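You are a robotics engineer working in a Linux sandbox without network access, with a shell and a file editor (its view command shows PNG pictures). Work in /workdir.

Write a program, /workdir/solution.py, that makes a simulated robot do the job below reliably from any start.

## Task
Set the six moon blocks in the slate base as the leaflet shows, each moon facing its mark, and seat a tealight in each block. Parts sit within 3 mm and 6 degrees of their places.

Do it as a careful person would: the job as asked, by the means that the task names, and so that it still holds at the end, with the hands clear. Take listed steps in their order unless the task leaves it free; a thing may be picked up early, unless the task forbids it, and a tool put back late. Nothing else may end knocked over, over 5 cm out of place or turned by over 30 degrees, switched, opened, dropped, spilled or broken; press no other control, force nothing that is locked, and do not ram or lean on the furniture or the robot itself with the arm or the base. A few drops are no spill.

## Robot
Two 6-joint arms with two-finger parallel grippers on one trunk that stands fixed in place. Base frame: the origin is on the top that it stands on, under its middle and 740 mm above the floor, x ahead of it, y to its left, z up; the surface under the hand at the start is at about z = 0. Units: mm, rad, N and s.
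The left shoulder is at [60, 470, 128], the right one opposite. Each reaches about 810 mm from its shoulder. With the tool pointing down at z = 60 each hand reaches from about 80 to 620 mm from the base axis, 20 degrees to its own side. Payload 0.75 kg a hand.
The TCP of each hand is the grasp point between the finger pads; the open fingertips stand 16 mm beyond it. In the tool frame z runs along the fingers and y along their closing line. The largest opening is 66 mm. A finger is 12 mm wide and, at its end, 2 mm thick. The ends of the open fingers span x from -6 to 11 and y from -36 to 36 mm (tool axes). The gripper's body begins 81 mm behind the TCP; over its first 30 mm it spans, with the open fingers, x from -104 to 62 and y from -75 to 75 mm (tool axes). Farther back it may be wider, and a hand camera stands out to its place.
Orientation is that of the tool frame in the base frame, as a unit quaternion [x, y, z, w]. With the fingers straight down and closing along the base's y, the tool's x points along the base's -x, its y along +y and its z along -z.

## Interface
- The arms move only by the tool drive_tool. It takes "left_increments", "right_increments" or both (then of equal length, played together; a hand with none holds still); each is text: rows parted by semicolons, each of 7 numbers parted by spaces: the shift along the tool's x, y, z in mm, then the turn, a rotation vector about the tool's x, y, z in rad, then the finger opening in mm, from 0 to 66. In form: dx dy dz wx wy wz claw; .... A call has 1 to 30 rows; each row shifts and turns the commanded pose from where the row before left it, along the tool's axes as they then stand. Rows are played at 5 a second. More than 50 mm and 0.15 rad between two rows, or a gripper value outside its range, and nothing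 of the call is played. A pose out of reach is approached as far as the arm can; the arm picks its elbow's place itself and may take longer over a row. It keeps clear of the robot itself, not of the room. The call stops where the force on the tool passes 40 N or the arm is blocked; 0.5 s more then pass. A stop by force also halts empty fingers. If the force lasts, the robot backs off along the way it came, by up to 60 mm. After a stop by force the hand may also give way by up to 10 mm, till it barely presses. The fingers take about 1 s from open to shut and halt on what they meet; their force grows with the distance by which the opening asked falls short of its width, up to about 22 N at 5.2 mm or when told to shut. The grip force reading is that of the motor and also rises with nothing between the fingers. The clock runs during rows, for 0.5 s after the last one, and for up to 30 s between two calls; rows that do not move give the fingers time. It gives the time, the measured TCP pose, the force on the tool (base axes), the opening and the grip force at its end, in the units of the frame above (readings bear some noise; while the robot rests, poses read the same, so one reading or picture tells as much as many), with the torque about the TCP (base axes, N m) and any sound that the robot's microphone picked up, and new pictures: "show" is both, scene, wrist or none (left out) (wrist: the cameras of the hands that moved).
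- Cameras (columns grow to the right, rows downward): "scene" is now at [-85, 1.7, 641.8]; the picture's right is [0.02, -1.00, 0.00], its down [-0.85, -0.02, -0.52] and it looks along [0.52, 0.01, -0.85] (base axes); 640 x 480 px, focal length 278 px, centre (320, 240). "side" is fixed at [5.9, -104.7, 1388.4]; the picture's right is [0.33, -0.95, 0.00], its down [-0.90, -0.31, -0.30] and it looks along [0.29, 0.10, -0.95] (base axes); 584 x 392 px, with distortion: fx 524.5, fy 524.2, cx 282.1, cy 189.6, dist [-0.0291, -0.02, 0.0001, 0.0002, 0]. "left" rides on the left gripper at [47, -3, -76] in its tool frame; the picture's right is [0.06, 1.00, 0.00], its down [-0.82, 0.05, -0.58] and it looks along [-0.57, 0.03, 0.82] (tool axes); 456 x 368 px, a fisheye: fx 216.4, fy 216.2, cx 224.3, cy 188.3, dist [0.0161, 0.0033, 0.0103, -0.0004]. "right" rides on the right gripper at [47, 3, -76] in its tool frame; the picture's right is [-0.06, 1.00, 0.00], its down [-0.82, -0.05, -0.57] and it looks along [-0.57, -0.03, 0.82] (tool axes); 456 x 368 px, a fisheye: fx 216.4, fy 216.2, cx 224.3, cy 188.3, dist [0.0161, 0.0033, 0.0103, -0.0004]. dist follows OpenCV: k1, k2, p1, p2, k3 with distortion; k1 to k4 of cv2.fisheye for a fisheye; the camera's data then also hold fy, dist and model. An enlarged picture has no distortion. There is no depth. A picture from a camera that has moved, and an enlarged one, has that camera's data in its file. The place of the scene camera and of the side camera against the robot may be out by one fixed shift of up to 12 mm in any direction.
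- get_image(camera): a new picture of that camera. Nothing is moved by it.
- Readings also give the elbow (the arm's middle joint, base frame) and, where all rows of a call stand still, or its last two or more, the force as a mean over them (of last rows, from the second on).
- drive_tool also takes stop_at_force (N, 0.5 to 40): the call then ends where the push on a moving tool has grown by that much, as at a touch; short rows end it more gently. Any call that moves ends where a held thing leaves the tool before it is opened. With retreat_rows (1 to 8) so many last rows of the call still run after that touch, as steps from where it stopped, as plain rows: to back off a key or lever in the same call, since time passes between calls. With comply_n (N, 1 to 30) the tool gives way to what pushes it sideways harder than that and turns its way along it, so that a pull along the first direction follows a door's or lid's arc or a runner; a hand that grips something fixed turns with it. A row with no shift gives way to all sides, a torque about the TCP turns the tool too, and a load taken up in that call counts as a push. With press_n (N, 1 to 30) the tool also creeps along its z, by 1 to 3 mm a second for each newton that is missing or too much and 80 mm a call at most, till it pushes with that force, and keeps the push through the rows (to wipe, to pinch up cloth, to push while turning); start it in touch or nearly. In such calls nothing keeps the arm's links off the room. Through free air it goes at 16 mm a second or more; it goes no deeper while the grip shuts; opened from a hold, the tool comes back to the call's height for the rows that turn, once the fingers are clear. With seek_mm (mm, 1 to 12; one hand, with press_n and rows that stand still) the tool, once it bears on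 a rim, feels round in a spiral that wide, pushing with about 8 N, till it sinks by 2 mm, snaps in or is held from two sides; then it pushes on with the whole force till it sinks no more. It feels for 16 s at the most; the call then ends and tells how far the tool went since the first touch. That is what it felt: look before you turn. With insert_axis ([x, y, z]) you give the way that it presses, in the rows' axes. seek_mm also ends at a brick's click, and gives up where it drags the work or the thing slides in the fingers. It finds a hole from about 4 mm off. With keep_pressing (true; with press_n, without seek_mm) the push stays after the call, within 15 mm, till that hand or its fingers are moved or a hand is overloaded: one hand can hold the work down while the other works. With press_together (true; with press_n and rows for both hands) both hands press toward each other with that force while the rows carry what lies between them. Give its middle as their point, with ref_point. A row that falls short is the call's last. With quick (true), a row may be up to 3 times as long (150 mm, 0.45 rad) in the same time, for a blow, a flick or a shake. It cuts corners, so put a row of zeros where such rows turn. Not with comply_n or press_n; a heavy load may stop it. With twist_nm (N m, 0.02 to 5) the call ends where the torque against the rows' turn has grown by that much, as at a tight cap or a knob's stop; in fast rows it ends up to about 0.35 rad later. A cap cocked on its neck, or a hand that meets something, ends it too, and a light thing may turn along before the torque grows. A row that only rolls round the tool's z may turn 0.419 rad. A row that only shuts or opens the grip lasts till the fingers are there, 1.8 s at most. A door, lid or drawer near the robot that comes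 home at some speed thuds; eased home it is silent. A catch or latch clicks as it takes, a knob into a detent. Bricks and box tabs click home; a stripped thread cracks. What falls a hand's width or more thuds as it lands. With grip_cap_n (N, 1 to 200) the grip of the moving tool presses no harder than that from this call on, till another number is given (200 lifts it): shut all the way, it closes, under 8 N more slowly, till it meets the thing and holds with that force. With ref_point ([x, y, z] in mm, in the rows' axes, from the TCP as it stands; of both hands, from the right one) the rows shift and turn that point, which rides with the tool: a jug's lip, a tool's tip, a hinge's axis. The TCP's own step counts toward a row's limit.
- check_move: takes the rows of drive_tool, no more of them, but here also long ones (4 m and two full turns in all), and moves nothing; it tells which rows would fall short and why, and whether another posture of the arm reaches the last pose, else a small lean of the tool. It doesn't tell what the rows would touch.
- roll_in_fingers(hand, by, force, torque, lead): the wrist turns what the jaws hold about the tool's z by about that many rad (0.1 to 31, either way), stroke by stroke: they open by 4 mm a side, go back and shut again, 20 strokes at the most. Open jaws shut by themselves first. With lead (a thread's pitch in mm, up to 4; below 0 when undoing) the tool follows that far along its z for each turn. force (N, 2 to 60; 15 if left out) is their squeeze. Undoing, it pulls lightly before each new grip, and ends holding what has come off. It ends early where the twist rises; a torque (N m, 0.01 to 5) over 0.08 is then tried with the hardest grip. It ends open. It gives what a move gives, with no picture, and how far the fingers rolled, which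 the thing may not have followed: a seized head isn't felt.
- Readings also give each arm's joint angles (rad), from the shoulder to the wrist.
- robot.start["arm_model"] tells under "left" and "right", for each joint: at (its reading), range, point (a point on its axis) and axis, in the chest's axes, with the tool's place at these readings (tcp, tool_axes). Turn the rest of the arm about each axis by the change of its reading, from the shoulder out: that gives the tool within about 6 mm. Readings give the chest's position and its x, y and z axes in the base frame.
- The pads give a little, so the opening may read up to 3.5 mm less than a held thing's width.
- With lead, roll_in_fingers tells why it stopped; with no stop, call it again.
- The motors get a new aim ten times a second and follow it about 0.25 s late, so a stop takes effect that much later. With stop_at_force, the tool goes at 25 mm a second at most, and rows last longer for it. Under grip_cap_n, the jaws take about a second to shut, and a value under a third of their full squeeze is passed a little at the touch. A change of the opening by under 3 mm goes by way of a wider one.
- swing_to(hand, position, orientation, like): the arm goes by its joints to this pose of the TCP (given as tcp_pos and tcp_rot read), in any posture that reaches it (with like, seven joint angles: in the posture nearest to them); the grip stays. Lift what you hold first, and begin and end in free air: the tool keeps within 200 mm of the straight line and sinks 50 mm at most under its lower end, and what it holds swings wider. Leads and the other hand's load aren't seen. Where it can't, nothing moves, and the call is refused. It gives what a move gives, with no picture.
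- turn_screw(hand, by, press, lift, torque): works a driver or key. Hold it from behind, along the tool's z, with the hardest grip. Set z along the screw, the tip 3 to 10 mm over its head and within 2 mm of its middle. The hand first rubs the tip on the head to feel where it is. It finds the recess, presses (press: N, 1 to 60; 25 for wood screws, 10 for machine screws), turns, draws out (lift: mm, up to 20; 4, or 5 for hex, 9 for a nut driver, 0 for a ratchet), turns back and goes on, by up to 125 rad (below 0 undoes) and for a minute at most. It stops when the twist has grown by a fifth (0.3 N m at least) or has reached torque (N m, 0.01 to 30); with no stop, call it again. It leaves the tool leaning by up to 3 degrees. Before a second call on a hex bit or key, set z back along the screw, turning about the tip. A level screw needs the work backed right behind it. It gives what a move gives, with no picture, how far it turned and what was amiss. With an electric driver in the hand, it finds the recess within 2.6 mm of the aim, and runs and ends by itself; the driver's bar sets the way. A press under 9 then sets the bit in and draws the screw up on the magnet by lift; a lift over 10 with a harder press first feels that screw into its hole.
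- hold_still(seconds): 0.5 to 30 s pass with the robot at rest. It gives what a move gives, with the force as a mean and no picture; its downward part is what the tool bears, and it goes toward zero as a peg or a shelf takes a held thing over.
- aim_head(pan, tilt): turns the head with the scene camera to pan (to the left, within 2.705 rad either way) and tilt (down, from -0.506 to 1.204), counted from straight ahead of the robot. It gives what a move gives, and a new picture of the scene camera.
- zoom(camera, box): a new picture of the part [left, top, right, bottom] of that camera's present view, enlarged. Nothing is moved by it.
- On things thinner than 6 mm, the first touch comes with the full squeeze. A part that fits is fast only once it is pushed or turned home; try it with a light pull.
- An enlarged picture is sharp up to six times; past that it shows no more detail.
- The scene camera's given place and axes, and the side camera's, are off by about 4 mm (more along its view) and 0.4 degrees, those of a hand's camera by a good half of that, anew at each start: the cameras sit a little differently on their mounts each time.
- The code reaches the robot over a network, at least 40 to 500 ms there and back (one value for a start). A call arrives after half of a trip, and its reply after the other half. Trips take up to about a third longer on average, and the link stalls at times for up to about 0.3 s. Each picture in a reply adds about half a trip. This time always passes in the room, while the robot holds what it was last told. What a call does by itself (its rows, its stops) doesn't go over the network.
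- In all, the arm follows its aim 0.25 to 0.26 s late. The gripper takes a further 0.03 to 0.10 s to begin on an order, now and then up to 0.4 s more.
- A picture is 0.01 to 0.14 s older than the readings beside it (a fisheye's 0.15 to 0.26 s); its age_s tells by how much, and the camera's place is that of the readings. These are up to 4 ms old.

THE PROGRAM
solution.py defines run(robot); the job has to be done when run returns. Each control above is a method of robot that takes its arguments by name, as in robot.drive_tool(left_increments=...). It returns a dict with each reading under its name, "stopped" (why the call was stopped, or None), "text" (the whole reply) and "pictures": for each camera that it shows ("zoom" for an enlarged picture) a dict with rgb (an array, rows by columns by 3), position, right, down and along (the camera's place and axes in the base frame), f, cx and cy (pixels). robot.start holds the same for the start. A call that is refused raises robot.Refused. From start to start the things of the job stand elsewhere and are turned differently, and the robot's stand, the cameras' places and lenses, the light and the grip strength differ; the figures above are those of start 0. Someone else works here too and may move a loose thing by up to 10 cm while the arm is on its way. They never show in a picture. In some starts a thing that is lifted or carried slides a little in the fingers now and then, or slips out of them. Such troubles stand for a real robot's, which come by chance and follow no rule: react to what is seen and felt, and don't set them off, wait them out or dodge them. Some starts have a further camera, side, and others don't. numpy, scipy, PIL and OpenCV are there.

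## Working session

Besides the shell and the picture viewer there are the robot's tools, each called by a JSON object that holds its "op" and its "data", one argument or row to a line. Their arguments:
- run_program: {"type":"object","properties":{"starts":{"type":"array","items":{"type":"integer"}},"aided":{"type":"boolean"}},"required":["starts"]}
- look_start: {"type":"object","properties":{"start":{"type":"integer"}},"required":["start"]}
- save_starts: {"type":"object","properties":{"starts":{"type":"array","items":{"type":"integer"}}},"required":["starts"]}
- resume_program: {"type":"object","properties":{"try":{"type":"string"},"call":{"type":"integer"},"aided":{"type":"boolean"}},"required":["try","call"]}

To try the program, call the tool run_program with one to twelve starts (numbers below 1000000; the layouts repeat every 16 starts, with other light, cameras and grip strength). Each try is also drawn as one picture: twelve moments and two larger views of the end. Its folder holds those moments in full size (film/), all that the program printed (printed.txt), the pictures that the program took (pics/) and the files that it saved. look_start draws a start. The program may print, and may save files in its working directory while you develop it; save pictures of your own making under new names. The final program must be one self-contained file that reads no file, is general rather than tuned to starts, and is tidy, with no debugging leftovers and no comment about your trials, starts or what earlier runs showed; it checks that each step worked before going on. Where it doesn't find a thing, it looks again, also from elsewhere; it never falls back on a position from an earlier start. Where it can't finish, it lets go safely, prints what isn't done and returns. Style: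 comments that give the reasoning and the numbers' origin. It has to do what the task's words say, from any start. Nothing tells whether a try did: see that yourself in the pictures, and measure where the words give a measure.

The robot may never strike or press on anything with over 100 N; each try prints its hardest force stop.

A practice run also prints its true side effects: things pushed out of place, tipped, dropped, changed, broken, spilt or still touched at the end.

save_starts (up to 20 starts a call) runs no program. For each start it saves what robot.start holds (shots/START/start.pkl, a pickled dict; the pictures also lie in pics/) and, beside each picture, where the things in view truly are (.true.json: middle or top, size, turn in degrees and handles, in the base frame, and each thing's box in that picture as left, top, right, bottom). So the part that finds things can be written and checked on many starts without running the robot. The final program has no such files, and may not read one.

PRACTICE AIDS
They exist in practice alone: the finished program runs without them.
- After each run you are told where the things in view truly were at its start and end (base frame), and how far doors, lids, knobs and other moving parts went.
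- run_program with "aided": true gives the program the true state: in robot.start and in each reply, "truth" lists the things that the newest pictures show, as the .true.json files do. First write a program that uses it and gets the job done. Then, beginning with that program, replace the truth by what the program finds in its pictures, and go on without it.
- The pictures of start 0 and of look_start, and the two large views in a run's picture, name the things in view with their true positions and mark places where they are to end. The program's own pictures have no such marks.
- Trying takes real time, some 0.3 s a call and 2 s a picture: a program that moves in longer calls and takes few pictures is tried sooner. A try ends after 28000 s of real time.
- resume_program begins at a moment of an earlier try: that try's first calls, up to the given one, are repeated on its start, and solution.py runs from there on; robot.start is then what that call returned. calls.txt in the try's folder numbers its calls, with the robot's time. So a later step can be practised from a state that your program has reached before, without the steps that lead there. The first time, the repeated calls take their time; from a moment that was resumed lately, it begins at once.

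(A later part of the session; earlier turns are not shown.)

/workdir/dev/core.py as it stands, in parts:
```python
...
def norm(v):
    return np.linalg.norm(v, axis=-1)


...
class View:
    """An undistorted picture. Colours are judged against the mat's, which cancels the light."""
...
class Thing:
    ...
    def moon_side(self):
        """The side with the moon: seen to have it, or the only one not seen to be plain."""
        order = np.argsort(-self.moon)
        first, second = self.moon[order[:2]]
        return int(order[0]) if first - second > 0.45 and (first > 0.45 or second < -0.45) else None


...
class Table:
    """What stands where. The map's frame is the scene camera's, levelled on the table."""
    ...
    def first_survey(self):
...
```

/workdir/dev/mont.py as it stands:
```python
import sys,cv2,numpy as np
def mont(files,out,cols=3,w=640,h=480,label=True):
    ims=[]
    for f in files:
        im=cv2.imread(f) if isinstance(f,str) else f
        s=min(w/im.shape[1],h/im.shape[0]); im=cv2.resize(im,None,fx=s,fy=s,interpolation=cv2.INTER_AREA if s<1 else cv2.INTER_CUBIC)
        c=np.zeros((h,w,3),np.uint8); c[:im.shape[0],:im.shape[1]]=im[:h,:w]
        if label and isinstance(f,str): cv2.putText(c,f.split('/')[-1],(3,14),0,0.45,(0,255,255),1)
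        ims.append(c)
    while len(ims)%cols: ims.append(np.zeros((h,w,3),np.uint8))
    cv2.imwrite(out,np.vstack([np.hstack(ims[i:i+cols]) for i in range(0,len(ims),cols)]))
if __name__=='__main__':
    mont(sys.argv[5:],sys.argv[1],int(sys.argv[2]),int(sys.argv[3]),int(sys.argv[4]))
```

{"op": "run_program", "data": {
  "starts": [0],
  "aided": true
}}

```text
start 0: the program ran to its end; ended at 19 s after 18 calls; force stops 0; side effects: none; picture: runs/006_start0/film.png
truly, at the start (base frame, mm): slate base middle [427.0, 55.0, 8.0], turned -91.0 degrees; thin crescent moon block middle [139.0, -78.0, 23.0], turned -108.0 degrees; wide crescent moon block middle [485.0, 343.0, 26.0], turned 5.0 degrees; half moon block middle [375.0, -384.0, 29.0], turned 30.0 degrees; gibbous moon block middle [315.0, 438.0, 32.0], turned 54.0 degrees; nearly full moon block middle [528.0, 71.0, 35.0], turned -15.0 degrees; full moon block middle [511.0, 423.0, 38.0], turned -64.0 degrees; unlit tealight middle [412.0, 302.0, 9.0], turned 89.0 degrees; unlit tealight middle [294.0, 184.0, 9.0], turned -78.0 degrees; unlit tealight middle [524.0, 203.0, 9.0], turned -52.0 degrees; unlit tealight middle [434.0, -190.0, 9.0], turned 124.0 degrees; unlit tealight middle [379.0, -277.0, 9.0], turned -166.0 degrees; unlit tealight middle [309.0, 32.0, 9.0], turned -36.0 degrees; leaflet middle [680.0, 121.0, 133.0], turned -90.0 degrees
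truly, at the end (base frame, mm): slate base middle [427.0, 55.0, 8.0], turned -91.0 degrees; thin crescent moon block middle [139.0, -78.0, 23.0], turned -108.0 degrees; wide crescent moon block middle [485.0, 343.0, 26.0], turned 5.0 degrees; half moon block middle [375.0, -384.0, 29.0], turned 30.0 degrees; gibbous moon block middle [315.0, 438.0, 32.0], turned 54.0 degrees; nearly full moon block middle [528.0, 71.0, 35.0], turned -15.0 degrees; full moon block middle [511.0, 423.0, 38.0], turned -64.0 degrees; unlit tealight middle [412.0, 302.0, 9.0], turned 89.0 degrees; unlit tealight middle [294.0, 184.0, 9.0], turned -78.0 degrees; unlit tealight middle [524.0, 203.0, 9.0], turned -52.0 degrees; unlit tealight middle [434.0, -190.0, 9.0], turned 124.0 degrees; unlit tealight middle [379.0, -277.0, 9.0], turned -166.0 degrees; unlit tealight middle [309.0, 32.0, 9.0], turned -36.0 degrees; new pane middle [260.0, -700.0, 12.0], turned -70.0 degrees; cracked pane middle [495.0, -670.0, 12.0], turned -90.0 degrees; top dome middle [265.0, 800.0, 23.0], turned -90.0 degrees
cpu 9.611565930000001 missing ['leaflet'] corr [-5.7930e-01  1.1678e+00  3.5563e+00  1.8000e-03  9.0000e-04  0.0000e+00]
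```

```bash
cd /workdir; cat >> dev/rec.py <<'EOF'
class Replay:
    """serves a recorded log; zooms are matched by nearest box"""
    class Refused(Exception): pass
    def __init__(s, f, loose=False):
        s.log = pickle.load(open(f, 'rb')) if isinstance(f,str) else f; s.start = s.log[0][2]; s.i = 0; s.loose=loose
    def __getattr__(s, n):
        def g(**k):
            if s.loose and n=='zoom':
                c=[e for e in s.log[s.i:s.i+40] if e[0]=='zoom' and e[1]['camera']==k['camera']]
                return min(c,key=lambda e:np.abs(np.array(e[1]['box'])-k['box']).sum())[2]
            s.i += 1
            while s.log[s.i][0] != n: s.i += 1
            return s.log[s.i][2]
        return g
def compare(tb, truth):
    out=[]
    for th in tb.things:
        c=[t for t in truth if t['name'].split()[-1] in th.shape.name and (('block' not in t['name']) or t['name'].startswith(th.shape.name[:-6]))]
        if not c: continue
        t=min(c,key=lambda t:np.linalg.norm(np.array(t['centre'])-th.middle))
        yaw=np.degrees(np.arctan2(th.T[1,0],th.T[0,0])); s=th.moon_side() if 'block' in t['name'] else 0
        d=(yaw+90*(s or 0)-t['yaw']+180)%360-180
        if s is None: d=(d+45)%90-45
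        out.append((th.shape.name,th.middle-t['centre'],0 if 'tea' in t['name'] else d,s,th.moon))
    return out
EOF
python3 - <<'EOF'
import sys; sys.path.insert(0,'/workdir/dev')
from core import *; from rec import Replay,compare
np.set_printoptions(precision=2, suppress=True, linewidth=200)
rb=Replay('/workdir/runs/006_start0/log.pkl'); tb=Table(rb,[np.array([60,470,128.]),np.array([60,-470,128.])]); tb.first_survey()
for o in compare(tb,rb.start['truth']): print(*o)
import pickle
ims=[(tb.whole.colours*255).astype(np.uint8)]
for s in (3,5,10):
    ims.append((View(pickle.load(open(f'/workdir/shots/{s}/start.pkl','rb'))['pictures']['scene']).colours*255).astype(np.uint8))
from mont import mont; mont(ims,'/tmp/a.png',2,480,360)
EOF
```

```text
slate base [ 0.87 -9.12  0.  ] -0.15123426433109444 0 [0. 0. 0. 0.]
wide crescent block [ 1.81 -8.39  0.  ] -0.35434375693535003 3 [ 0.  0. -3.  3.]
gibbous moon block [ 2.06 -7.85  0.  ] -0.7174558633884658 None [ 0.  0.  0. -2.]
thin crescent block [ 0.59 -8.16  0.  ] 0.06356641862794277 3 [0.   0.   0.   0.72]
half moon block [-0.46 -9.35  0.  ] -0.29899870647543025 None [ 0.    0.   -2.   -0.69]
full moon block [ 2.34 -8.82  0.  ] -0.33802775511526306 2 [0. 0. 3. 0.]
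nearly full moon block [ 0.85 -8.91  0.  ] 0.41352576024610244 3 [ 0.  0. -3.  2.]
tealight [ 0.61 -8.44  0.  ] 0 0 [0. 0. 0. 0.]
tealight [ 1.09 -7.49  0.  ] 0 0 [0. 0. 0. 0.]
tealight [-0.45 -9.25  0.  ] 0 0 [0. 0. 0. 0.]
tealight [ 1.39 -8.7   0.  ] 0 0 [0. 0. 0. 0.]
tealight [ 0.13 -8.82  0.  ] 0 0 [0. 0. 0. 0.]
tealight [ 1.17 -8.57  0.  ] 0 0 [0. 0. 0. 0.]
```

View /tmp/a.png

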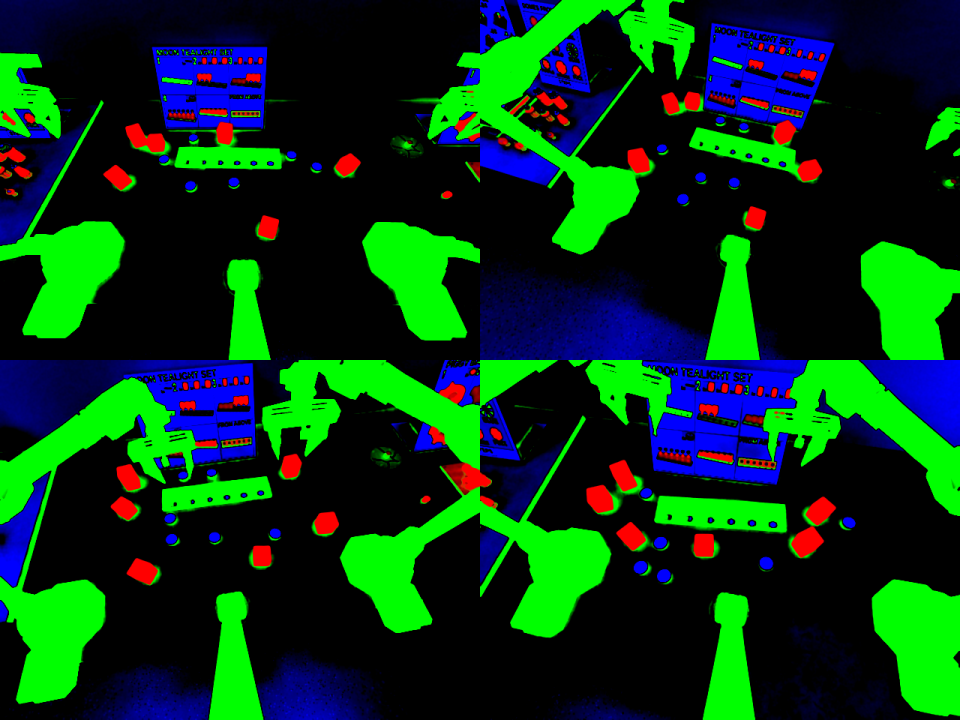

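```bash
cd /workdir; ls; ls src dev runs; cat src/p0_head.py src/p1_geom.py
```

```text
dev
pics
runs
shots
solution.py
src
start0
dev:
__pycache__
an1.py
an2.py
an3.py
an4.py
an5.py
an6.py
an7.py
an8.py
build.py
core.py
kin0.py
mont.py
rec.py
v0.py
x_survey.py

runs:
002_start0
003_start0
004_start0
005_start0
006_start0

src:
p0_head.py
p1_geom.py
p2_vision.py
p3_table.py
"""Set six moon blocks in the slate base and seat a tealight in each.

The parts have about 1 mm of play in their places, while the arms' readings are out by up
to a centimetre and several degrees. So everything is measured with the cameras, by fitting
the parts' known outlines to the pictures:

* the scene camera maps the table and checks every step afterwards;
* a hand's camera tells where that hand truly is in this map, and how it holds its part.

One arm works at a time while the other is parked. A part that no arm can take straight to
its place, or a block whose moon has not been seen yet, is first set down on a free spot.
Units are mm and rad. Poses are 4x4 matrices; most functions also take stacks of them.
"""
import itertools

import cv2
import numpy as np
from scipy.spatial import ConvexHull
from scipy.spatial.transform import Rotation

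# The parts, as measured in enlarged pictures. A part's frame stands under its middle, z up.
# The base's x runs along the pockets; its marks, and a block's moon, are on the -y side.
BASE_SIZE = (400.0, 90.0, 16.0)
POCKETS = [((k - 2.5) * 64.0, 7.0) for k in range(6)]
POCKET_SIDE, POCKET_DEPTH = 54.0, 8.0
MARK_Y, MARK_RADIUS = -32.5, 10.0
BLOCK_SIDE, BLOCK_BEVEL = 52.0, 1.0
RECESS_RADIUS, RECESS_DEPTH = 20.1, 8.0
MOON_RADIUS, MOON_RISE = 16.0, 4.0          # the moon's middle is 4 mm above half height
TEALIGHT_RADIUS, TEALIGHT_HEIGHT = 19.0, 18.0
WAX_RADIUS, WAX_HEIGHT = 18.4, 17.0
LEAFLET_SIZE, LEAFLET_LEAN = (420.0, 297.0), np.radians(28)
# The leaflet's order: the fuller the moon, the taller its block. Name, height, lit width.
PHASES = [("thin crescent", 46.0, 4.5), ("wide crescent", 52.0, 10.5), ("half moon", 58.0, 16.0),
          ("gibbous moon", 64.0, 21.5), ("nearly full moon", 70.0, 26.5), ("full moon", 76.0, 32.0)]


class Trouble(Exception):
    """A step did not work out; the job goes on from a fresh look at the table."""


# ---------------------------------------------------------------- poses

def pose(R=np.eye(3), t=(0.0, 0.0, 0.0)):
    R, t = np.asarray(R, float), np.asarray(t, float)
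    T = np.zeros(np.broadcast_shapes(R.shape[:-2], t.shape[:-1]) + (4, 4))
    T[..., :3, :3], T[..., :3, 3], T[..., 3, 3] = R, t, 1.0
    return T


def inv(T):
    R = np.swapaxes(T[..., :3, :3], -1, -2)
    return pose(R, -(R @ T[..., :3, 3:])[..., 0])


def twist(v):
    """The pose of a shift v[:3] and a rotation vector v[3:]."""
    v = np.asarray(v, float)
    if v.ndim == 1:
        return pose(cv2.Rodrigues(v[3:])[0], v[:3])
    return pose(Rotation.from_rotvec(v[:, 3:]).as_matrix(), v[:, :3])


def untwist(T):
    return np.concatenate([T[..., :3, 3], Rotation.from_matrix(T[..., :3, :3]).as_rotvec()], -1)


def shift(x=0.0, y=0.0, z=0.0):
    return pose(t=np.stack(np.broadcast_arrays(x, y, z), -1))


def turn(axis, angle):
    """The turn by an angle about axis 0, 1 or 2."""
    angle = np.asarray(angle, float)
    T = np.tile(np.eye(4), angle.shape + (1, 1))
    i, j = (axis + 1) % 3, (axis + 2) % 3
    T[..., i, i] = T[..., j, j] = np.cos(angle)
    T[..., j, i], T[..., i, j] = np.sin(angle), -np.sin(angle)
    return T


def flat(x, y, yaw, z=0.0):
    return shift(x, y, z) @ turn(2, yaw)


def slid(T, v):
    """T moved over the table by v[:2] and turned by v[2] about the vertical through it."""
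    v = np.asarray(v, float)
    return flat(T[0, 3] + v[..., 0], T[1, 3] + v[..., 1], v[..., 2]) @ shift(-T[0, 3], -T[1, 3]) @ T


def apply(T, points):
    return np.asarray(points, float) @ np.swapaxes(T[..., :3, :3], -1, -2) + (
        T[..., None, :3, 3] if T.ndim > 2 else T[:3, 3])


def yaw_of(T):
    return np.arctan2(T[..., 1, 0], T[..., 0, 0])


def lean_of(T):
    return np.arccos(np.clip(T[..., 2, 2], -1, 1))


def wrapped(angle):
    return (angle + np.pi) % (2 * np.pi) - np.pi


def norm(v):
    return np.linalg.norm(v, axis=-1)


def unit(v):
    return v / np.maximum(norm(v), 1e-9)[..., None]


def grid(*axes):
    return np.stack(np.meshgrid(*axes, indexing="ij"), -1).reshape(-1, len(axes)).astype(float)


# ---------------------------------------------------------------- shapes
# An outline is a table of edge samples: point (3), direction (3) and what the picture shows
# to the left of that direction, as against the right. These three also name the colours.
BRIGHT, DARK, WOOD = range(3)


def line(a, b, left, step):
    a, b = np.asarray(a, float), np.asarray(b, float)
    n = max(3, int(norm(b - a) / step))
    along = (np.arange(n) + 1) / (n + 1)
    return np.c_[a + np.outer(along, b - a), np.tile(unit(b - a), (n, 1)), np.full(n, left)]


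def circle(radius, z, left, n, sense=1):
    a = np.arange(n) * 2 * np.pi / n
    c, s = np.cos(a), np.sin(a)
    return np.c_[radius * c, radius * s, np.full(n, z), -sense * s, sense * c, 0 * a, np.full(n, left)]


class Solid:
    """A convex body, given by its corners."""

    def __init__(self, corners):
        self.corners = np.asarray(corners, float)
        self.planes = np.unique(ConvexHull(self.corners).equations.round(6), axis=0)

    def hides(self, eye, points, grown):
        """Which points lie in or behind the body, grown by so much, as seen from the eye."""
        start = self.planes[:, :3] @ eye + self.planes[:, 3] - grown
        rate = (points - eye) @ self.planes[:, :3].T
        crossing = -start / np.where(np.abs(rate) < 1e-9, 1e-9, rate)
        enter = np.where(rate < 0, crossing, 0.0).max(1)
        leave = np.where(rate >= 0, crossing, 1.0).min(1)
        return np.maximum(enter, 0.0) < np.minimum(leave, 1.0)


class Box(Solid):
    bevel = 0.0

    def __init__(self, x, y, z):
        self.half, self.middle, self.height = np.array([x, y, z]) / 2, np.array([0, 0, z / 2]), z
        super().__init__(self.middle + self.half * grid([-1, 1], [-1, 1], [-1, 1]))

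    def distance(self, points):
        out = np.abs(points - self.middle) - self.half
        return norm(np.maximum(out, 0)) + np.minimum(out.max(-1), 0)

    def faces_seen(self, eye):
        """The normals of the faces turned to the eye."""
        return [n for n in np.r_[np.eye(3), -np.eye(3)] if n @ (eye - self.middle) > abs(n @ self.half)]

    def outline(self, eye, up, step):
        """The silhouette, and the creases beside the face that the light falls on."""
        seen, parts = self.faces_seen(eye), [np.zeros((0, 7))]
        core = self.half - self.bevel
        for n, m in itertools.product(seen, np.r_[np.eye(3), -np.eye(3)]):
            if n @ m:
                continue
            along, middle = np.cross(n, m), self.middle + core * (n + m)
            if not any(m @ other > 0 for other in seen):
                left, out = self.colour, unit(np.cross(along, eye - middle))
            elif (n - m) @ up > 0.5:
                left, out = BRIGHT, unit(n + m)
            else:
                continue
            middle = middle + self.bevel * out
            parts.append(line(middle - core * along, middle + core * along, left, step))
        return np.vstack(parts)

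    def skin(self, eye):
        """Points on the faces in view, where the picture should show the part's colour."""
        inner = grid(*[[-0.6, 0.0, 0.6]] * 3)
        return np.vstack([self.middle + self.half * (inner[inner @ n == 0] + n) for n in self.faces_seen(eye)])


class BlockShape(Box):
    colour, bevel, step = WOOD, BLOCK_BEVEL, 4.0

    def __init__(self, phase):
        self.phase = phase
        self.name = PHASES[phase][0] + " block"
        super().__init__(BLOCK_SIDE, BLOCK_SIDE, PHASES[phase][1])

    def outline(self, eye, up, step):
        edges = super().outline(eye, up, step)
        if eye[2] < self.height + 0.2 * norm(eye):
            return edges
        return np.vstack([edges, circle(RECESS_RADIUS, self.height, BRIGHT, int(120 / step), -1)])


class BaseShape(Box):
    colour, step, name = DARK, 6.0, "slate base"

    def __init__(self):
        super().__init__(*BASE_SIZE)

    def outline(self, eye, up, step):
        rim = np.array([[-1, -1], [-1, 1], [1, 1], [1, -1], [-1, -1]]) * POCKET_SIDE / 2
        return np.vstack([super().outline(eye, up, step)] + [
            line([*(a + pocket), self.height], [*(b + pocket), self.height], BRIGHT, step)
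            for pocket in POCKETS for a, b in zip(rim, rim[1:])])

    def skin(self, eye):
        return grid(np.linspace(-194, 194, 7), [-40, -10, 15, 40], [self.height])


class TealightShape(Solid):
    colour, step, name, height = BRIGHT, 3.0, "tealight", TEALIGHT_HEIGHT
    middle = np.array([0, 0, TEALIGHT_HEIGHT / 2])

    def __init__(self):
        super().__init__(np.vstack([circle(TEALIGHT_RADIUS, z, 0, 12)[:, :3] for z in (0, self.height)]))

    def distance(self, points):
        out = np.stack([norm(points[..., :2]) - TEALIGHT_RADIUS,
                        np.abs(points[..., 2] - self.height / 2) - self.height / 2], -1)
        return norm(np.maximum(out, 0)) + np.minimum(out.max(-1), 0)

    def outline(self, eye, up, step):
        """The wax's edge only, as the cup mirrors its surroundings. The near rim hides some."""
        edges = circle(WAX_RADIUS, WAX_HEIGHT, BRIGHT, int(120 / step))
        edges[edges[:, :2] @ eye[:2] > WAX_RADIUS ** 2, 2] = self.height
        return edges if eye[2] > self.height else edges[:0]

    def skin(self, eye):
        return np.vstack([circle(r, WAX_HEIGHT, 0, 8)[:, :3] for r in (6, 14)])


class LeafletShape(Solid):
    """The leaning board and the stand behind it; its frame is at the board's foot."""
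    colour, step, name = BRIGHT, 12.0, "leaflet"

    def __init__(self):
        self.slope = np.array([0, np.sin(LEAFLET_LEAN), np.cos(LEAFLET_LEAN)])
        self.side, self.top = np.array([LEAFLET_SIZE[0] / 2, 0, 0]), LEAFLET_SIZE[1] * self.slope
        self.height, self.middle = self.top[2], self.top / 2
        super().__init__([s * self.side + p for s in (-1, 1)
                          for p in (np.zeros(3), self.top, self.top + [0, 50, 0], [0, 190, 0])])

    def distance(self, points):
        return (points @ self.planes[:, :3].T + self.planes[:, 3]).max(-1)

    def outline(self, eye, up, step):
        frame = [-self.side, self.side, self.side + self.top, self.top - self.side, -self.side]
        return np.vstack([line(a, b, BRIGHT, step) for a, b in zip(frame, frame[1:])])

    def skin(self, eye):
        return grid(np.linspace(-0.9, 0.9, 7), [0.04, 0.2, 0.5]) @ [self.side, self.top]


class FingerShape(Solid):
    """A finger in the tool's frame. Its edges' slopes are from the hand camera's pictures."""
    step = 2.0

    def __init__(self, side, opening):
        self.side = side
        corners = np.array([[5, 0, 16], [-5, 0, 16], [5, 1.8, 16], [-5, 1.8, 16], [10.8, 17, -14],
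                            [-15, 2.9, -14], [10.8, 2.9, -14], [20, 45, -45], [-15, 45, -45],
                            [20, 45, -81], [-25, 45, -81], [20, 5, -81], [-25, 5, -81]], float)
        super().__init__((corners + [0, opening / 2, 0]) * [1, side, 1])

    def outline(self, eye, up, step):
        pairs = [(4, 2), (0, 1), (1, 5)]
        return np.vstack([line(*self.corners[list(pair[::self.side])], DARK, step) for pair in pairs])


BLOCKS, TEALIGHT = [BlockShape(k) for k in range(6)], TealightShape()
BASE, LEAFLET = BaseShape(), LeafletShape()
```

```bash
cd /workdir; cat src/p2_vision.py src/p3_table.py
```

```text
# ---------------------------------------------------------------- fitting shapes to pictures
# A "scene" is a list of (shape, pose in the camera's frame); its members hide each other.

class View:
    """An undistorted picture. Colours are judged against the mat's, which cancels the light."""

    def __init__(self, picture, mat=None):
        axes = np.c_[picture["right"], picture["down"], picture["along"]]
        self.given = pose(Rotation.from_matrix(axes).as_matrix(), picture["position"])
        self.f, self.centre = picture["f"], np.array([picture["cx"], picture["cy"]]) - 0.5
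        self.size = np.array(picture["rgb"].shape[1::-1])
        rgb = cv2.GaussianBlur(picture["rgb"].astype(np.float32), (0, 0), 0.8)
        if mat is None:
            table = apply(inv(self.given), grid(range(100, 450, 15), range(-400, 400, 15), [0]))
            seen = sample(rgb, self.pixels(table[self.shows(table)]))
            mat = np.median(seen[seen[:, 1] > 0.7 * np.percentile(seen[:, 1], 80)], axis=0)
        self.mat, self.rgb = mat, rgb / mat
        grey = self.rgb.mean(2)
        self.channels = np.dstack([grey, -grey, self.rgb[..., 0] - self.rgb[..., 1]])
        # Against the mat, wood is 1.8 times as red as green, wax 1.7 and paper 1.5 times as
        # bright, slate half as bright. The ramps lie between these and the mat's own 1.
        green = self.rgb[..., 1]
        wood = np.clip((self.rgb[..., 0] / (green + 0.05) - 1.2) / 0.2, 0, 1)
        self.colours = np.dstack([np.clip((green - 1.2) / 0.2, 0, 1) * (1 - wood),
                                  np.clip((0.8 - green) / 0.15, 0, 1) * (1 - wood), wood])
        self.slopes = {}

    def pixels(self, points):
        return points[..., :2] / np.maximum(points[..., 2:], 1.0) * self.f + self.centre

    def shows(self, points):
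        at = self.pixels(points)
        return (points[..., 2] > 10) & (at > 3).all(-1) & (at < self.size - 4).all(-1)

    def onto_plane(self, camera, pixels, z):
        """Where the rays through these pixels meet the level z."""
        rays = np.c_[(pixels - self.centre) / self.f, np.ones(len(pixels))] @ camera[:3, :3].T
        return camera[:3, 3] + rays * ((z - camera[2, 3]) / np.minimum(rays[:, 2], -1e-3))[:, None]

    def across(self, points, directions):
        """The samples' pixels, and unit vectors that point to their right-hand side."""
        at = self.pixels(points)
        along = unit(self.pixels(points + 0.1 * directions) - at)
        return at, np.stack([-along[..., 1], along[..., 0]], -1)

    def match(self, poses, edges, blur):
        """How well an outline lies on the picture's edges in each of many poses, -1 to 1."""
        if blur not in self.slopes:
            down, right = np.gradient(cv2.GaussianBlur(self.channels, (0, 0), blur), axis=(0, 1))
            self.slopes[blur] = np.pad(np.stack([right, down], -1)[1:-1, 1:-1] * blur / 0.06,
                                       ((1, 1), (1, 1), (0, 0), (0, 0)))
        at, right = self.across(apply(poses, edges[:, :3]), edges[:, 3:6] @ poses[:, :3, :3].transpose(0, 2, 1))
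        u, v = np.moveaxis(np.clip(np.rint(at), 0, self.size - 1).astype(int), -1, 0)
        return np.tanh(-(self.slopes[blur][v, u, edges[:, 6].astype(int)] * right).sum(-1)).mean(1)

    def fill(self, poses, skin, colour):
        """The share of a skin's points that show the colour, in each of many poses."""
        at = np.clip(np.rint(self.pixels(apply(poses, skin))), 0, self.size - 1).astype(int)
        return self.colours[at[..., 1], at[..., 0], colour].mean(-1)

    def edges_near(self, T, edges, reach):
        """For each sample the likeliest edge within reach: pixel, normal and weight."""
        at, right = self.across(apply(T, edges[:, :3]), edges[:, 3:6] @ T[:3, :3].T)
        steps, rows = np.arange(-reach - 1, reach + 1.01, 0.5), np.arange(len(edges))
        profile = sum(sample(self.channels, (at + side * right[:, ::-1] * [1, -1])[:, None]
                             + steps[:, None] * right[:, None]) for side in (-1.2, 0, 1.2)) / 3
        profile = profile[rows, :, edges[:, 6].astype(int)]
        drop = profile[:, :-2] - profile[:, 2:]
        before, here, after, steps = drop[:, :-2], drop[:, 1:-1], drop[:, 2:], steps[2:-2]
        peaks = np.where((here >= before) & (here > after), here, 0)
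        best = np.argmax(np.sqrt(np.maximum(peaks, 0)) * np.exp(-0.5 * (steps / reach) ** 2), 1)
        a, b, c = before[rows, best], here[rows, best], after[rows, best]
        offset = steps[best] + np.clip(0.25 * (a - c) / np.minimum(a - 2 * b + c, -1e-9), -0.5, 0.5)
        # Grain makes slopes of about 0.01 a pixel, a real edge 0.05 or more.
        return at + right * offset[:, None], right, np.clip((peaks[rows, best] - 0.012) / 0.03, 0, 1)


def sample(image, pixels):
    at = pixels.reshape(len(pixels), -1, 2).astype(np.float32)
    values = cv2.remap(image, at[..., 0], at[..., 1], cv2.INTER_LINEAR, borderMode=cv2.BORDER_REPLICATE)
    return values.reshape(pixels.shape[:-1] + image.shape[2:])


def in_sight(view, scene, k, points):
    """Which of these points of the scene's k-th member the picture shows."""
    points = apply(scene[k][1], points)
    seen = view.shows(points)
    for j, (shape, T) in enumerate(scene):
        if j != k and seen.any():
            back = inv(T)
            seen[seen] = ~shape.hides(back[:3, 3], apply(back, points[seen]), 0.7)
    return seen


def outline_in(view, scene, k, up):
    """The visible edge samples of the k-th member, no denser than one in 4 pixels."""
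    shape, T = scene[k]
    eye = inv(T)[:3, 3]
    edges = shape.outline(eye, up @ T[:3, :3], max(shape.step, 4 * norm(eye) / view.f))
    return edges[in_sight(view, scene, k, edges[:, :3])] if len(edges) else edges


class Fit:
    """Adjusts unknowns until the outlines lie on the pictures' edges.

    scenes(x) gives, for each picture, (view, camera pose, [(shape, pose)], members to fit).
    The unknowns are expected about 0 within `spread`; the search begins at `start` and
    narrows through `reaches` (pixels). Afterwards `seen` and `found` count, for each picture
    and member, the samples in view and those that have an edge within 1.2 pixels.
    """

    def __init__(self, scenes, spread, reaches, start=None):
        self.scenes, spread = scenes, np.asarray(spread, float)
        self.x = np.zeros(len(spread)) if start is None else np.array(start, float)
        self.error = spread
        self.seen, self.found = {}, {}
        for reach in reaches:
            self.marks = self.find_edges(reach)
            if not self.marks:
                return
            strength = np.concatenate([mark[-1] for mark in self.marks.values()])
            miss = self.misses(self.x)
            slope = np.array([self.misses(self.x + 1e-4 * d) - miss for d in np.diag(spread)]).T / 1e-4
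            step = np.zeros(len(spread))
            for _ in range(4):
                # Samples far off their edge have found some other edge, and count little.
                weight = strength / (1 + ((miss + slope @ step) / max(0.7, reach / 3)) ** 2) ** 2
                normal = slope.T @ (slope * weight[:, None]) + np.eye(len(spread))
                step = -np.linalg.solve(normal, slope.T @ (weight * miss) + self.x / spread)
            self.x = self.x + step * spread
        self.error = spread * np.sqrt(np.diag(np.linalg.inv(normal)))
        good = iter((np.abs(self.misses(self.x)) < 1.2) & (strength > 0))
        for key, (edges, *_) in self.marks.items():
            self.seen[key], self.found[key] = len(edges), sum(itertools.islice(good, len(edges)))

    def find_edges(self, reach):
        marks = {}
        for n, (view, camera, members, wanted) in enumerate(self.scenes(self.x)):
            back = inv(camera)
            scene = [(shape, back @ T) for shape, T in members]
            for k in wanted:
                edges = outline_in(view, scene, k, camera[2, :3])
                if len(edges):
                    marks[n, k] = (edges, *view.edges_near(scene[k][1], edges, reach))
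        return marks

    def misses(self, x):
        scenes, out = self.scenes(x), []
        backs = [inv(camera) for _, camera, _, _ in scenes]
        for (n, k), (edges, at, right, _) in self.marks.items():
            view, _, members, _ = scenes[n]
            out.append(((view.pixels(apply(backs[n] @ members[k][1], edges[:, :3])) - at) * right).sum(1))
        return np.concatenate(out)

    def support(self, k, least=8):
        """The share of member k's visible outline that was found; None if too little shows."""
        seen = sum(count for key, count in self.seen.items() if key[1] == k)
        return sum(count for key, count in self.found.items() if key[1] == k) / seen if seen >= least else None


def narrow(score, guesses, blurs, rng):
    """Random search: keeps the best guesses and draws new ones about them, ever sharper."""
    spread = guesses.std(0) * 1.5 * len(guesses) ** (-1 / guesses.shape[1])
    for blur in blurs:
        marks = score(guesses, blur)
        best = guesses[np.argsort(-marks)[:25]]
        guesses = np.vstack([best, np.repeat(best, 20, 0) + spread * rng.standard_normal((500, len(spread)))])
        spread = spread * 0.6
    return best[0], marks.max()


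def search(view, camera, shape, rest, spots, yaws, rng):
    """The best pose for a shape that rests so, from guesses of its middle and its turn."""
    back, middle = inv(camera), apply(rest, shape.middle)
    rest = shift(-middle[0], -middle[1]) @ rest
    guesses = np.c_[spots[:, :2], yaws]
    eye = inv(back @ flat(*np.median(guesses, 0)) @ rest)[:3, 3]
    edges, skin = shape.outline(eye, rest[2, :3], 2 * shape.step), shape.skin(eye)
    if not len(edges):
        return flat(*guesses[0]) @ rest, -1.0

    def score(guesses, blur):
        poses = back @ flat(*guesses.T) @ rest
        marks = view.fill(poses, skin, shape.colour)
        likely = np.argsort(-marks)[:1000]
        marks[likely] += 1 + 2 * view.match(poses[likely], edges, blur)
        return marks

    blur = max(1.0, round(0.6 * shape.step * view.f / norm(eye)))
    best, mark = narrow(score, guesses, (2 * blur, 1.5 * blur, blur, blur, max(1.0, blur / 2)), rng)
    return flat(*best) @ rest, mark


def moon_evidence(view, scene, k):
    """For each side of a block, from -y on round z: above 0 it shows the moon, below 0 not."""
    (shape, T), evidence = scene[k], np.zeros(4)
    lit = PHASES[shape.phase][2]
    # The lit part lies between the disc's right rim and an ellipse; a margin is left out.
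    rise, part = grid(np.linspace(-0.55, 0.55, 9), [0.35, 0.5, 0.65]).T
    patch = np.c_[(MOON_RADIUS - part * lit) * np.sqrt(1 - rise ** 2), rise * MOON_RADIUS]
    plain = np.c_[np.full(len(patch), MOON_RADIUS + 5), patch[:, 1]]
    spots = np.insert(np.vstack([patch, plain]) + [0, shape.height / 2 + MOON_RISE], 1, -BLOCK_SIDE / 2, 1)
    for side in range(4):
        face = turn(2, side * np.pi / 2)
        eye = inv(T @ face)[:3, 3] - spots[0]
        sharpness = lit * view.f * -eye[1] / norm(eye) ** 2       # the lit part's width in pixels
        points = apply(face, spots)
        seen = in_sight(view, scene, k, points).reshape(2, -1).all(0)
        if -eye[1] < 0.17 * norm(eye) or sharpness < 2.5 or seen.mean() < 0.5:
            continue
        moon, wood = sample(view.rgb, view.pixels(apply(T, points))).reshape(2, -1, 3)[:, seen]
        if np.median(wood[:, 0] / (wood[:, 1] + 0.05)) > 1.3:
            # The moon is about 0.45 times as green as the wood beside it.
            evidence[side] = np.clip((0.75 - np.median(moon[:, 1] / wood[:, 1])) / 0.2, -1, 1) * min(sharpness / 5, 1)
    return evidence


# ---------------------------------------------------------------- the map of the table

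class Thing:
    def __init__(self, shape, T):
        self.shape, self.T = shape, T
        self.moon = np.zeros(4)             # for a block: the evidence for each side

    @property
    def middle(self):
        return apply(self.T, self.shape.middle)

    @property
    def upright(self):
        return lean_of(self.T) < np.radians(8)

    def moon_side(self):
        """The side with the moon: seen to have it, or the only one not seen to be plain."""
        order = np.argsort(-self.moon)
        first, second = self.moon[order[:2]]
        return int(order[0]) if first - second > 0.45 and (first > 0.45 or second < -0.45) else None


def seat(base, pocket):
    return base.T @ shift(*POCKETS[pocket], BASE.height - POCKET_DEPTH)


def recess(block):
    return block.T @ shift(z=block.shape.height - RECESS_DEPTH)


class Table:
    """What stands where. The map's frame is the scene camera's, levelled on the table."""

    def __init__(self, robot, shoulders):
        self.robot, self.shoulders = robot, shoulders
        self.rng = np.random.default_rng(0)
        self.correction, self.mat = np.eye(4), None
        self.things = []

    def first(self, shape):
        return next((thing for thing in self.things if thing.shape is shape), None)

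    @property
    def tealights(self):
        return [thing for thing in self.things if thing.shape is TEALIGHT]

    def members(self, *without):
        return [(thing.shape, thing.T) for thing in self.things if thing not in without]

    def missing(self):
        return [shape for shape in [LEAFLET, BASE] + BLOCKS if not self.first(shape)] + (
            [TEALIGHT] * (6 - len(self.tealights)))

    def within_reach(self, points):
        """Where a loose thing can lie: in an arm's reach, off the arms' feet and the pole."""
        away = np.min([norm(points[:, :2] - shoulder[:2]) for shoulder in self.shoulders], 0)
        return ((away > 125) & (away < 730) & (np.abs(points[:, 1]) < 590) & (points[:, 0] > -130)
                & (norm(points[:, :2]) > 55))

    # ---- scene camera

    def camera(self, view):
        return self.correction @ view.given

    def overview(self):
        self.whole = View(self.robot.get_image(camera="scene")["pictures"]["scene"], self.mat)
        self.mat = self.whole.mat
        return self.whole

    def closeup(self, points):
        """An enlarged picture that holds these points; past six times it would not be sharper."""
        at = self.whole.pixels(apply(inv(self.camera(self.whole)), points))
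        size = self.whole.size
        half = size / 2 * np.clip(((np.ptp(at, axis=0) + 16) / size).max(), 1 / 6, 1)
        middle = np.clip((at.min(0) + at.max(0)) / 2, half, size - half)
        box = [int(round(value)) for value in np.r_[middle - half, middle + half]]
        return View(self.robot.zoom(camera="scene", box=box)["pictures"]["zoom"], self.mat)

    def read_moons(self, view, camera, extra=()):
        scene = [(shape, inv(camera) @ T) for shape, T in self.members() + list(extra)]
        for k, thing in enumerate(self.things):
            if thing.shape in BLOCKS:
                thing.moon = np.clip(thing.moon + moon_evidence(view, scene, k), -3, 3)

    def refit(self, thing, view, camera, extra=(), loose=0.0):
        """Fits a thing's place on the level where it stands; gives its pose and the support.

        `loose` lets height and lean give by so many mm, for a camera that is not yet levelled.
        """
        others = self.members(thing) + list(extra)

        def place(x):
            return slid(thing.T, x[:3]) @ twist([0, 0, x[3], x[4], x[5], 0])

        reach = int(np.clip(4 * view.f / norm(thing.middle - camera[:3, 3]), 3, 9))
        fit = Fit(lambda x: [(view, camera, [(thing.shape, place(x))] + others, [0])],
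                  [5, 5, 0.1, loose + 1e-3, loose / 700 + 1e-6, loose / 700 + 1e-6], (reach, reach, 3, 2))
        return place(fit.x), fit.support(0)

    def unexplained(self, view, camera, colour, level, extra):
        """Patches of a colour that no known thing accounts for, as pixels, the largest first."""
        mask = (view.colours[..., colour] > 0.5).astype(np.uint8)
        for shape, T in self.members() + list(extra):
            corners = apply(inv(camera) @ T, shape.corners)
            if (corners[:, 2] > 5).all() and not (shape is BASE and colour == WOOD) and not (
                    shape in BLOCKS and colour == BRIGHT):
                hull = cv2.convexHull(np.rint(view.pixels(corners)).astype(np.int32))
                cv2.fillConvexPoly(mask, hull, 0)
                cv2.polylines(mask, [hull], True, 0, 3)
        outside = ~self.within_reach(view.onto_plane(camera, np.c_[columns, rows], level))
        mask[rows[outside], columns[outside]] = 0
        count, labels = cv2.connectedComponents(cv2.morphologyEx(mask, cv2.MORPH_OPEN, np.ones((3, 3), np.uint8)))
        return sorted((np.argwhere(labels == k)[:, ::-1] for k in range(1, count)), key=len, reverse=True)

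    def stances(self, shape, patch):
        """The ways in which a shape may rest near this patch, the usual one first."""
        levels = [0.0]
        base = self.first(BASE)
        if base and BASE.distance(apply(inv(base.T), patch)).min() < 30:
            levels += [BASE.height - POCKET_DEPTH, BASE.height]
        return [shift(z=z) for z in levels]

    def identify(self, view, camera, patch, shapes, extra, loose):
        """Looks for one of these shapes at a patch of table points; gives a Thing or None."""
        tries = []
        for shape in shapes:
            large = shape in (BASE, LEAFLET)
            for rest in self.stances(shape, patch)[:1 if large else None]:
                count = 20000 if large else 3000
                pixels = view.pixels(apply(inv(camera), patch[self.rng.integers(len(patch), size=count)]))
                spots = view.onto_plane(camera, pixels, apply(rest, shape.middle)[2])
                spots += self.rng.normal(0, 8, spots.shape)
                # A block looks alike each quarter turn; the other shapes' fronts face the robot.
                yaws = np.arctan2(*(spots[:, :2] - camera[:2, 3]).T[::-1]) + self.rng.uniform(0, np.pi / 2, count)
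                if large:
                    yaws = -np.pi / 2 + self.rng.uniform(-1, 1, count) * (np.pi / 2 if shape is BASE else 0.5)
                T, mark = search(view, camera, shape, rest, spots, yaws, self.rng)
                tries += [(mark, shape, T)] + [(mark, shape, T @ turn(2, np.pi))] * (shape is BASE)
        best, found = 0.7, None
        for _, shape, T in sorted(tries, key=lambda entry: -entry[0])[:4]:
            thing = Thing(shape, T)
            fitted, support = self.refit(thing, view, camera, extra, loose)
            thing.T = slid(T, [*(fitted - T)[:2, 3], wrapped(yaw_of(fitted @ inv(T)))])
            eye = inv(thing.T) @ camera[:, 3]
            if (support or 0) > best and view.fill(inv(camera) @ thing.T, shape.skin(eye[:3]), shape.colour) > 0.5:
                best, found = support, thing
        return found

    def discover(self, view, camera, enlarge, extra=(), loose=0.0):
        """Adds the missing things that a picture shows. Gives the pictures they were found in."""
        pictures = []
        for group, area in (([LEAFLET], 8000), ([BASE], 8000), (BLOCKS, 500), ([TEALIGHT], 250)):
            level, refused = min(group[0].height / 2, 30), []
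            while shapes := [shape for shape in group if shape in self.missing()]:
                patches = [view.onto_plane(camera, pixels, level)
                           for pixels in self.unexplained(view, camera, group[0].colour, level, extra)]
                patches = [patch for patch in patches
                           if len(patch) * (norm(patch.mean(0) - camera[:3, 3]) / view.f) ** 2 > area
                           and all(norm(patch.mean(0) - old) > 15 for old in refused)]
                if not patches or len(refused) > 5:
                    break
                close = self.closeup(patches[0]) if enlarge and group[0] is not LEAFLET else view
                eye = self.camera(close) if enlarge else camera
                thing = self.identify(close, eye, patches[0], shapes, extra, loose)
                if thing:
                    self.things.append(thing)
                    pictures.append((close, thing))
                else:
                    refused.append(patches[0].mean(0))
        return pictures

    def level(self, pictures):
        """Corrects the scene camera's height and lean so that the things have their true sizes."""
        things, before = list(self.things), self.correction
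        eye = shift(*self.camera(self.whole)[:3, 3])

        def correction(x):
            return eye @ twist([0, 0, x[0], x[1], x[2], 0]) @ inv(eye) @ before

        def scenes(x):
            members = [(thing.shape, slid(thing.T, v)) for thing, v in zip(things, x[3:].reshape(-1, 3))]
            return [(view, correction(x) @ view.given, members, [things.index(thing)])
                    for view, thing in pictures if thing.shape is not LEAFLET]

        fit = Fit(scenes, [10, 0.01, 0.01] + [20, 20, 0.1] * len(things), (8, 6, 4, 3, 2, 2))
        self.correction = correction(fit.x)
        for thing, v in zip(things, fit.x[3:].reshape(-1, 3)):
            thing.T = slid(thing.T, v)

    def first_survey(self):
        # At this tilt the picture reaches from behind the pole to the leaflet's top.
        self.robot.aim_head(pan=0.0, tilt=1.0)
        view = self.overview()
        pictures = self.discover(view, self.camera(view), True, loose=10.0)
        if any(thing.shape is not LEAFLET for _, thing in pictures):
            self.level(pictures)
        for close, _ in pictures:
            self.read_moons(close, self.camera(close))
```

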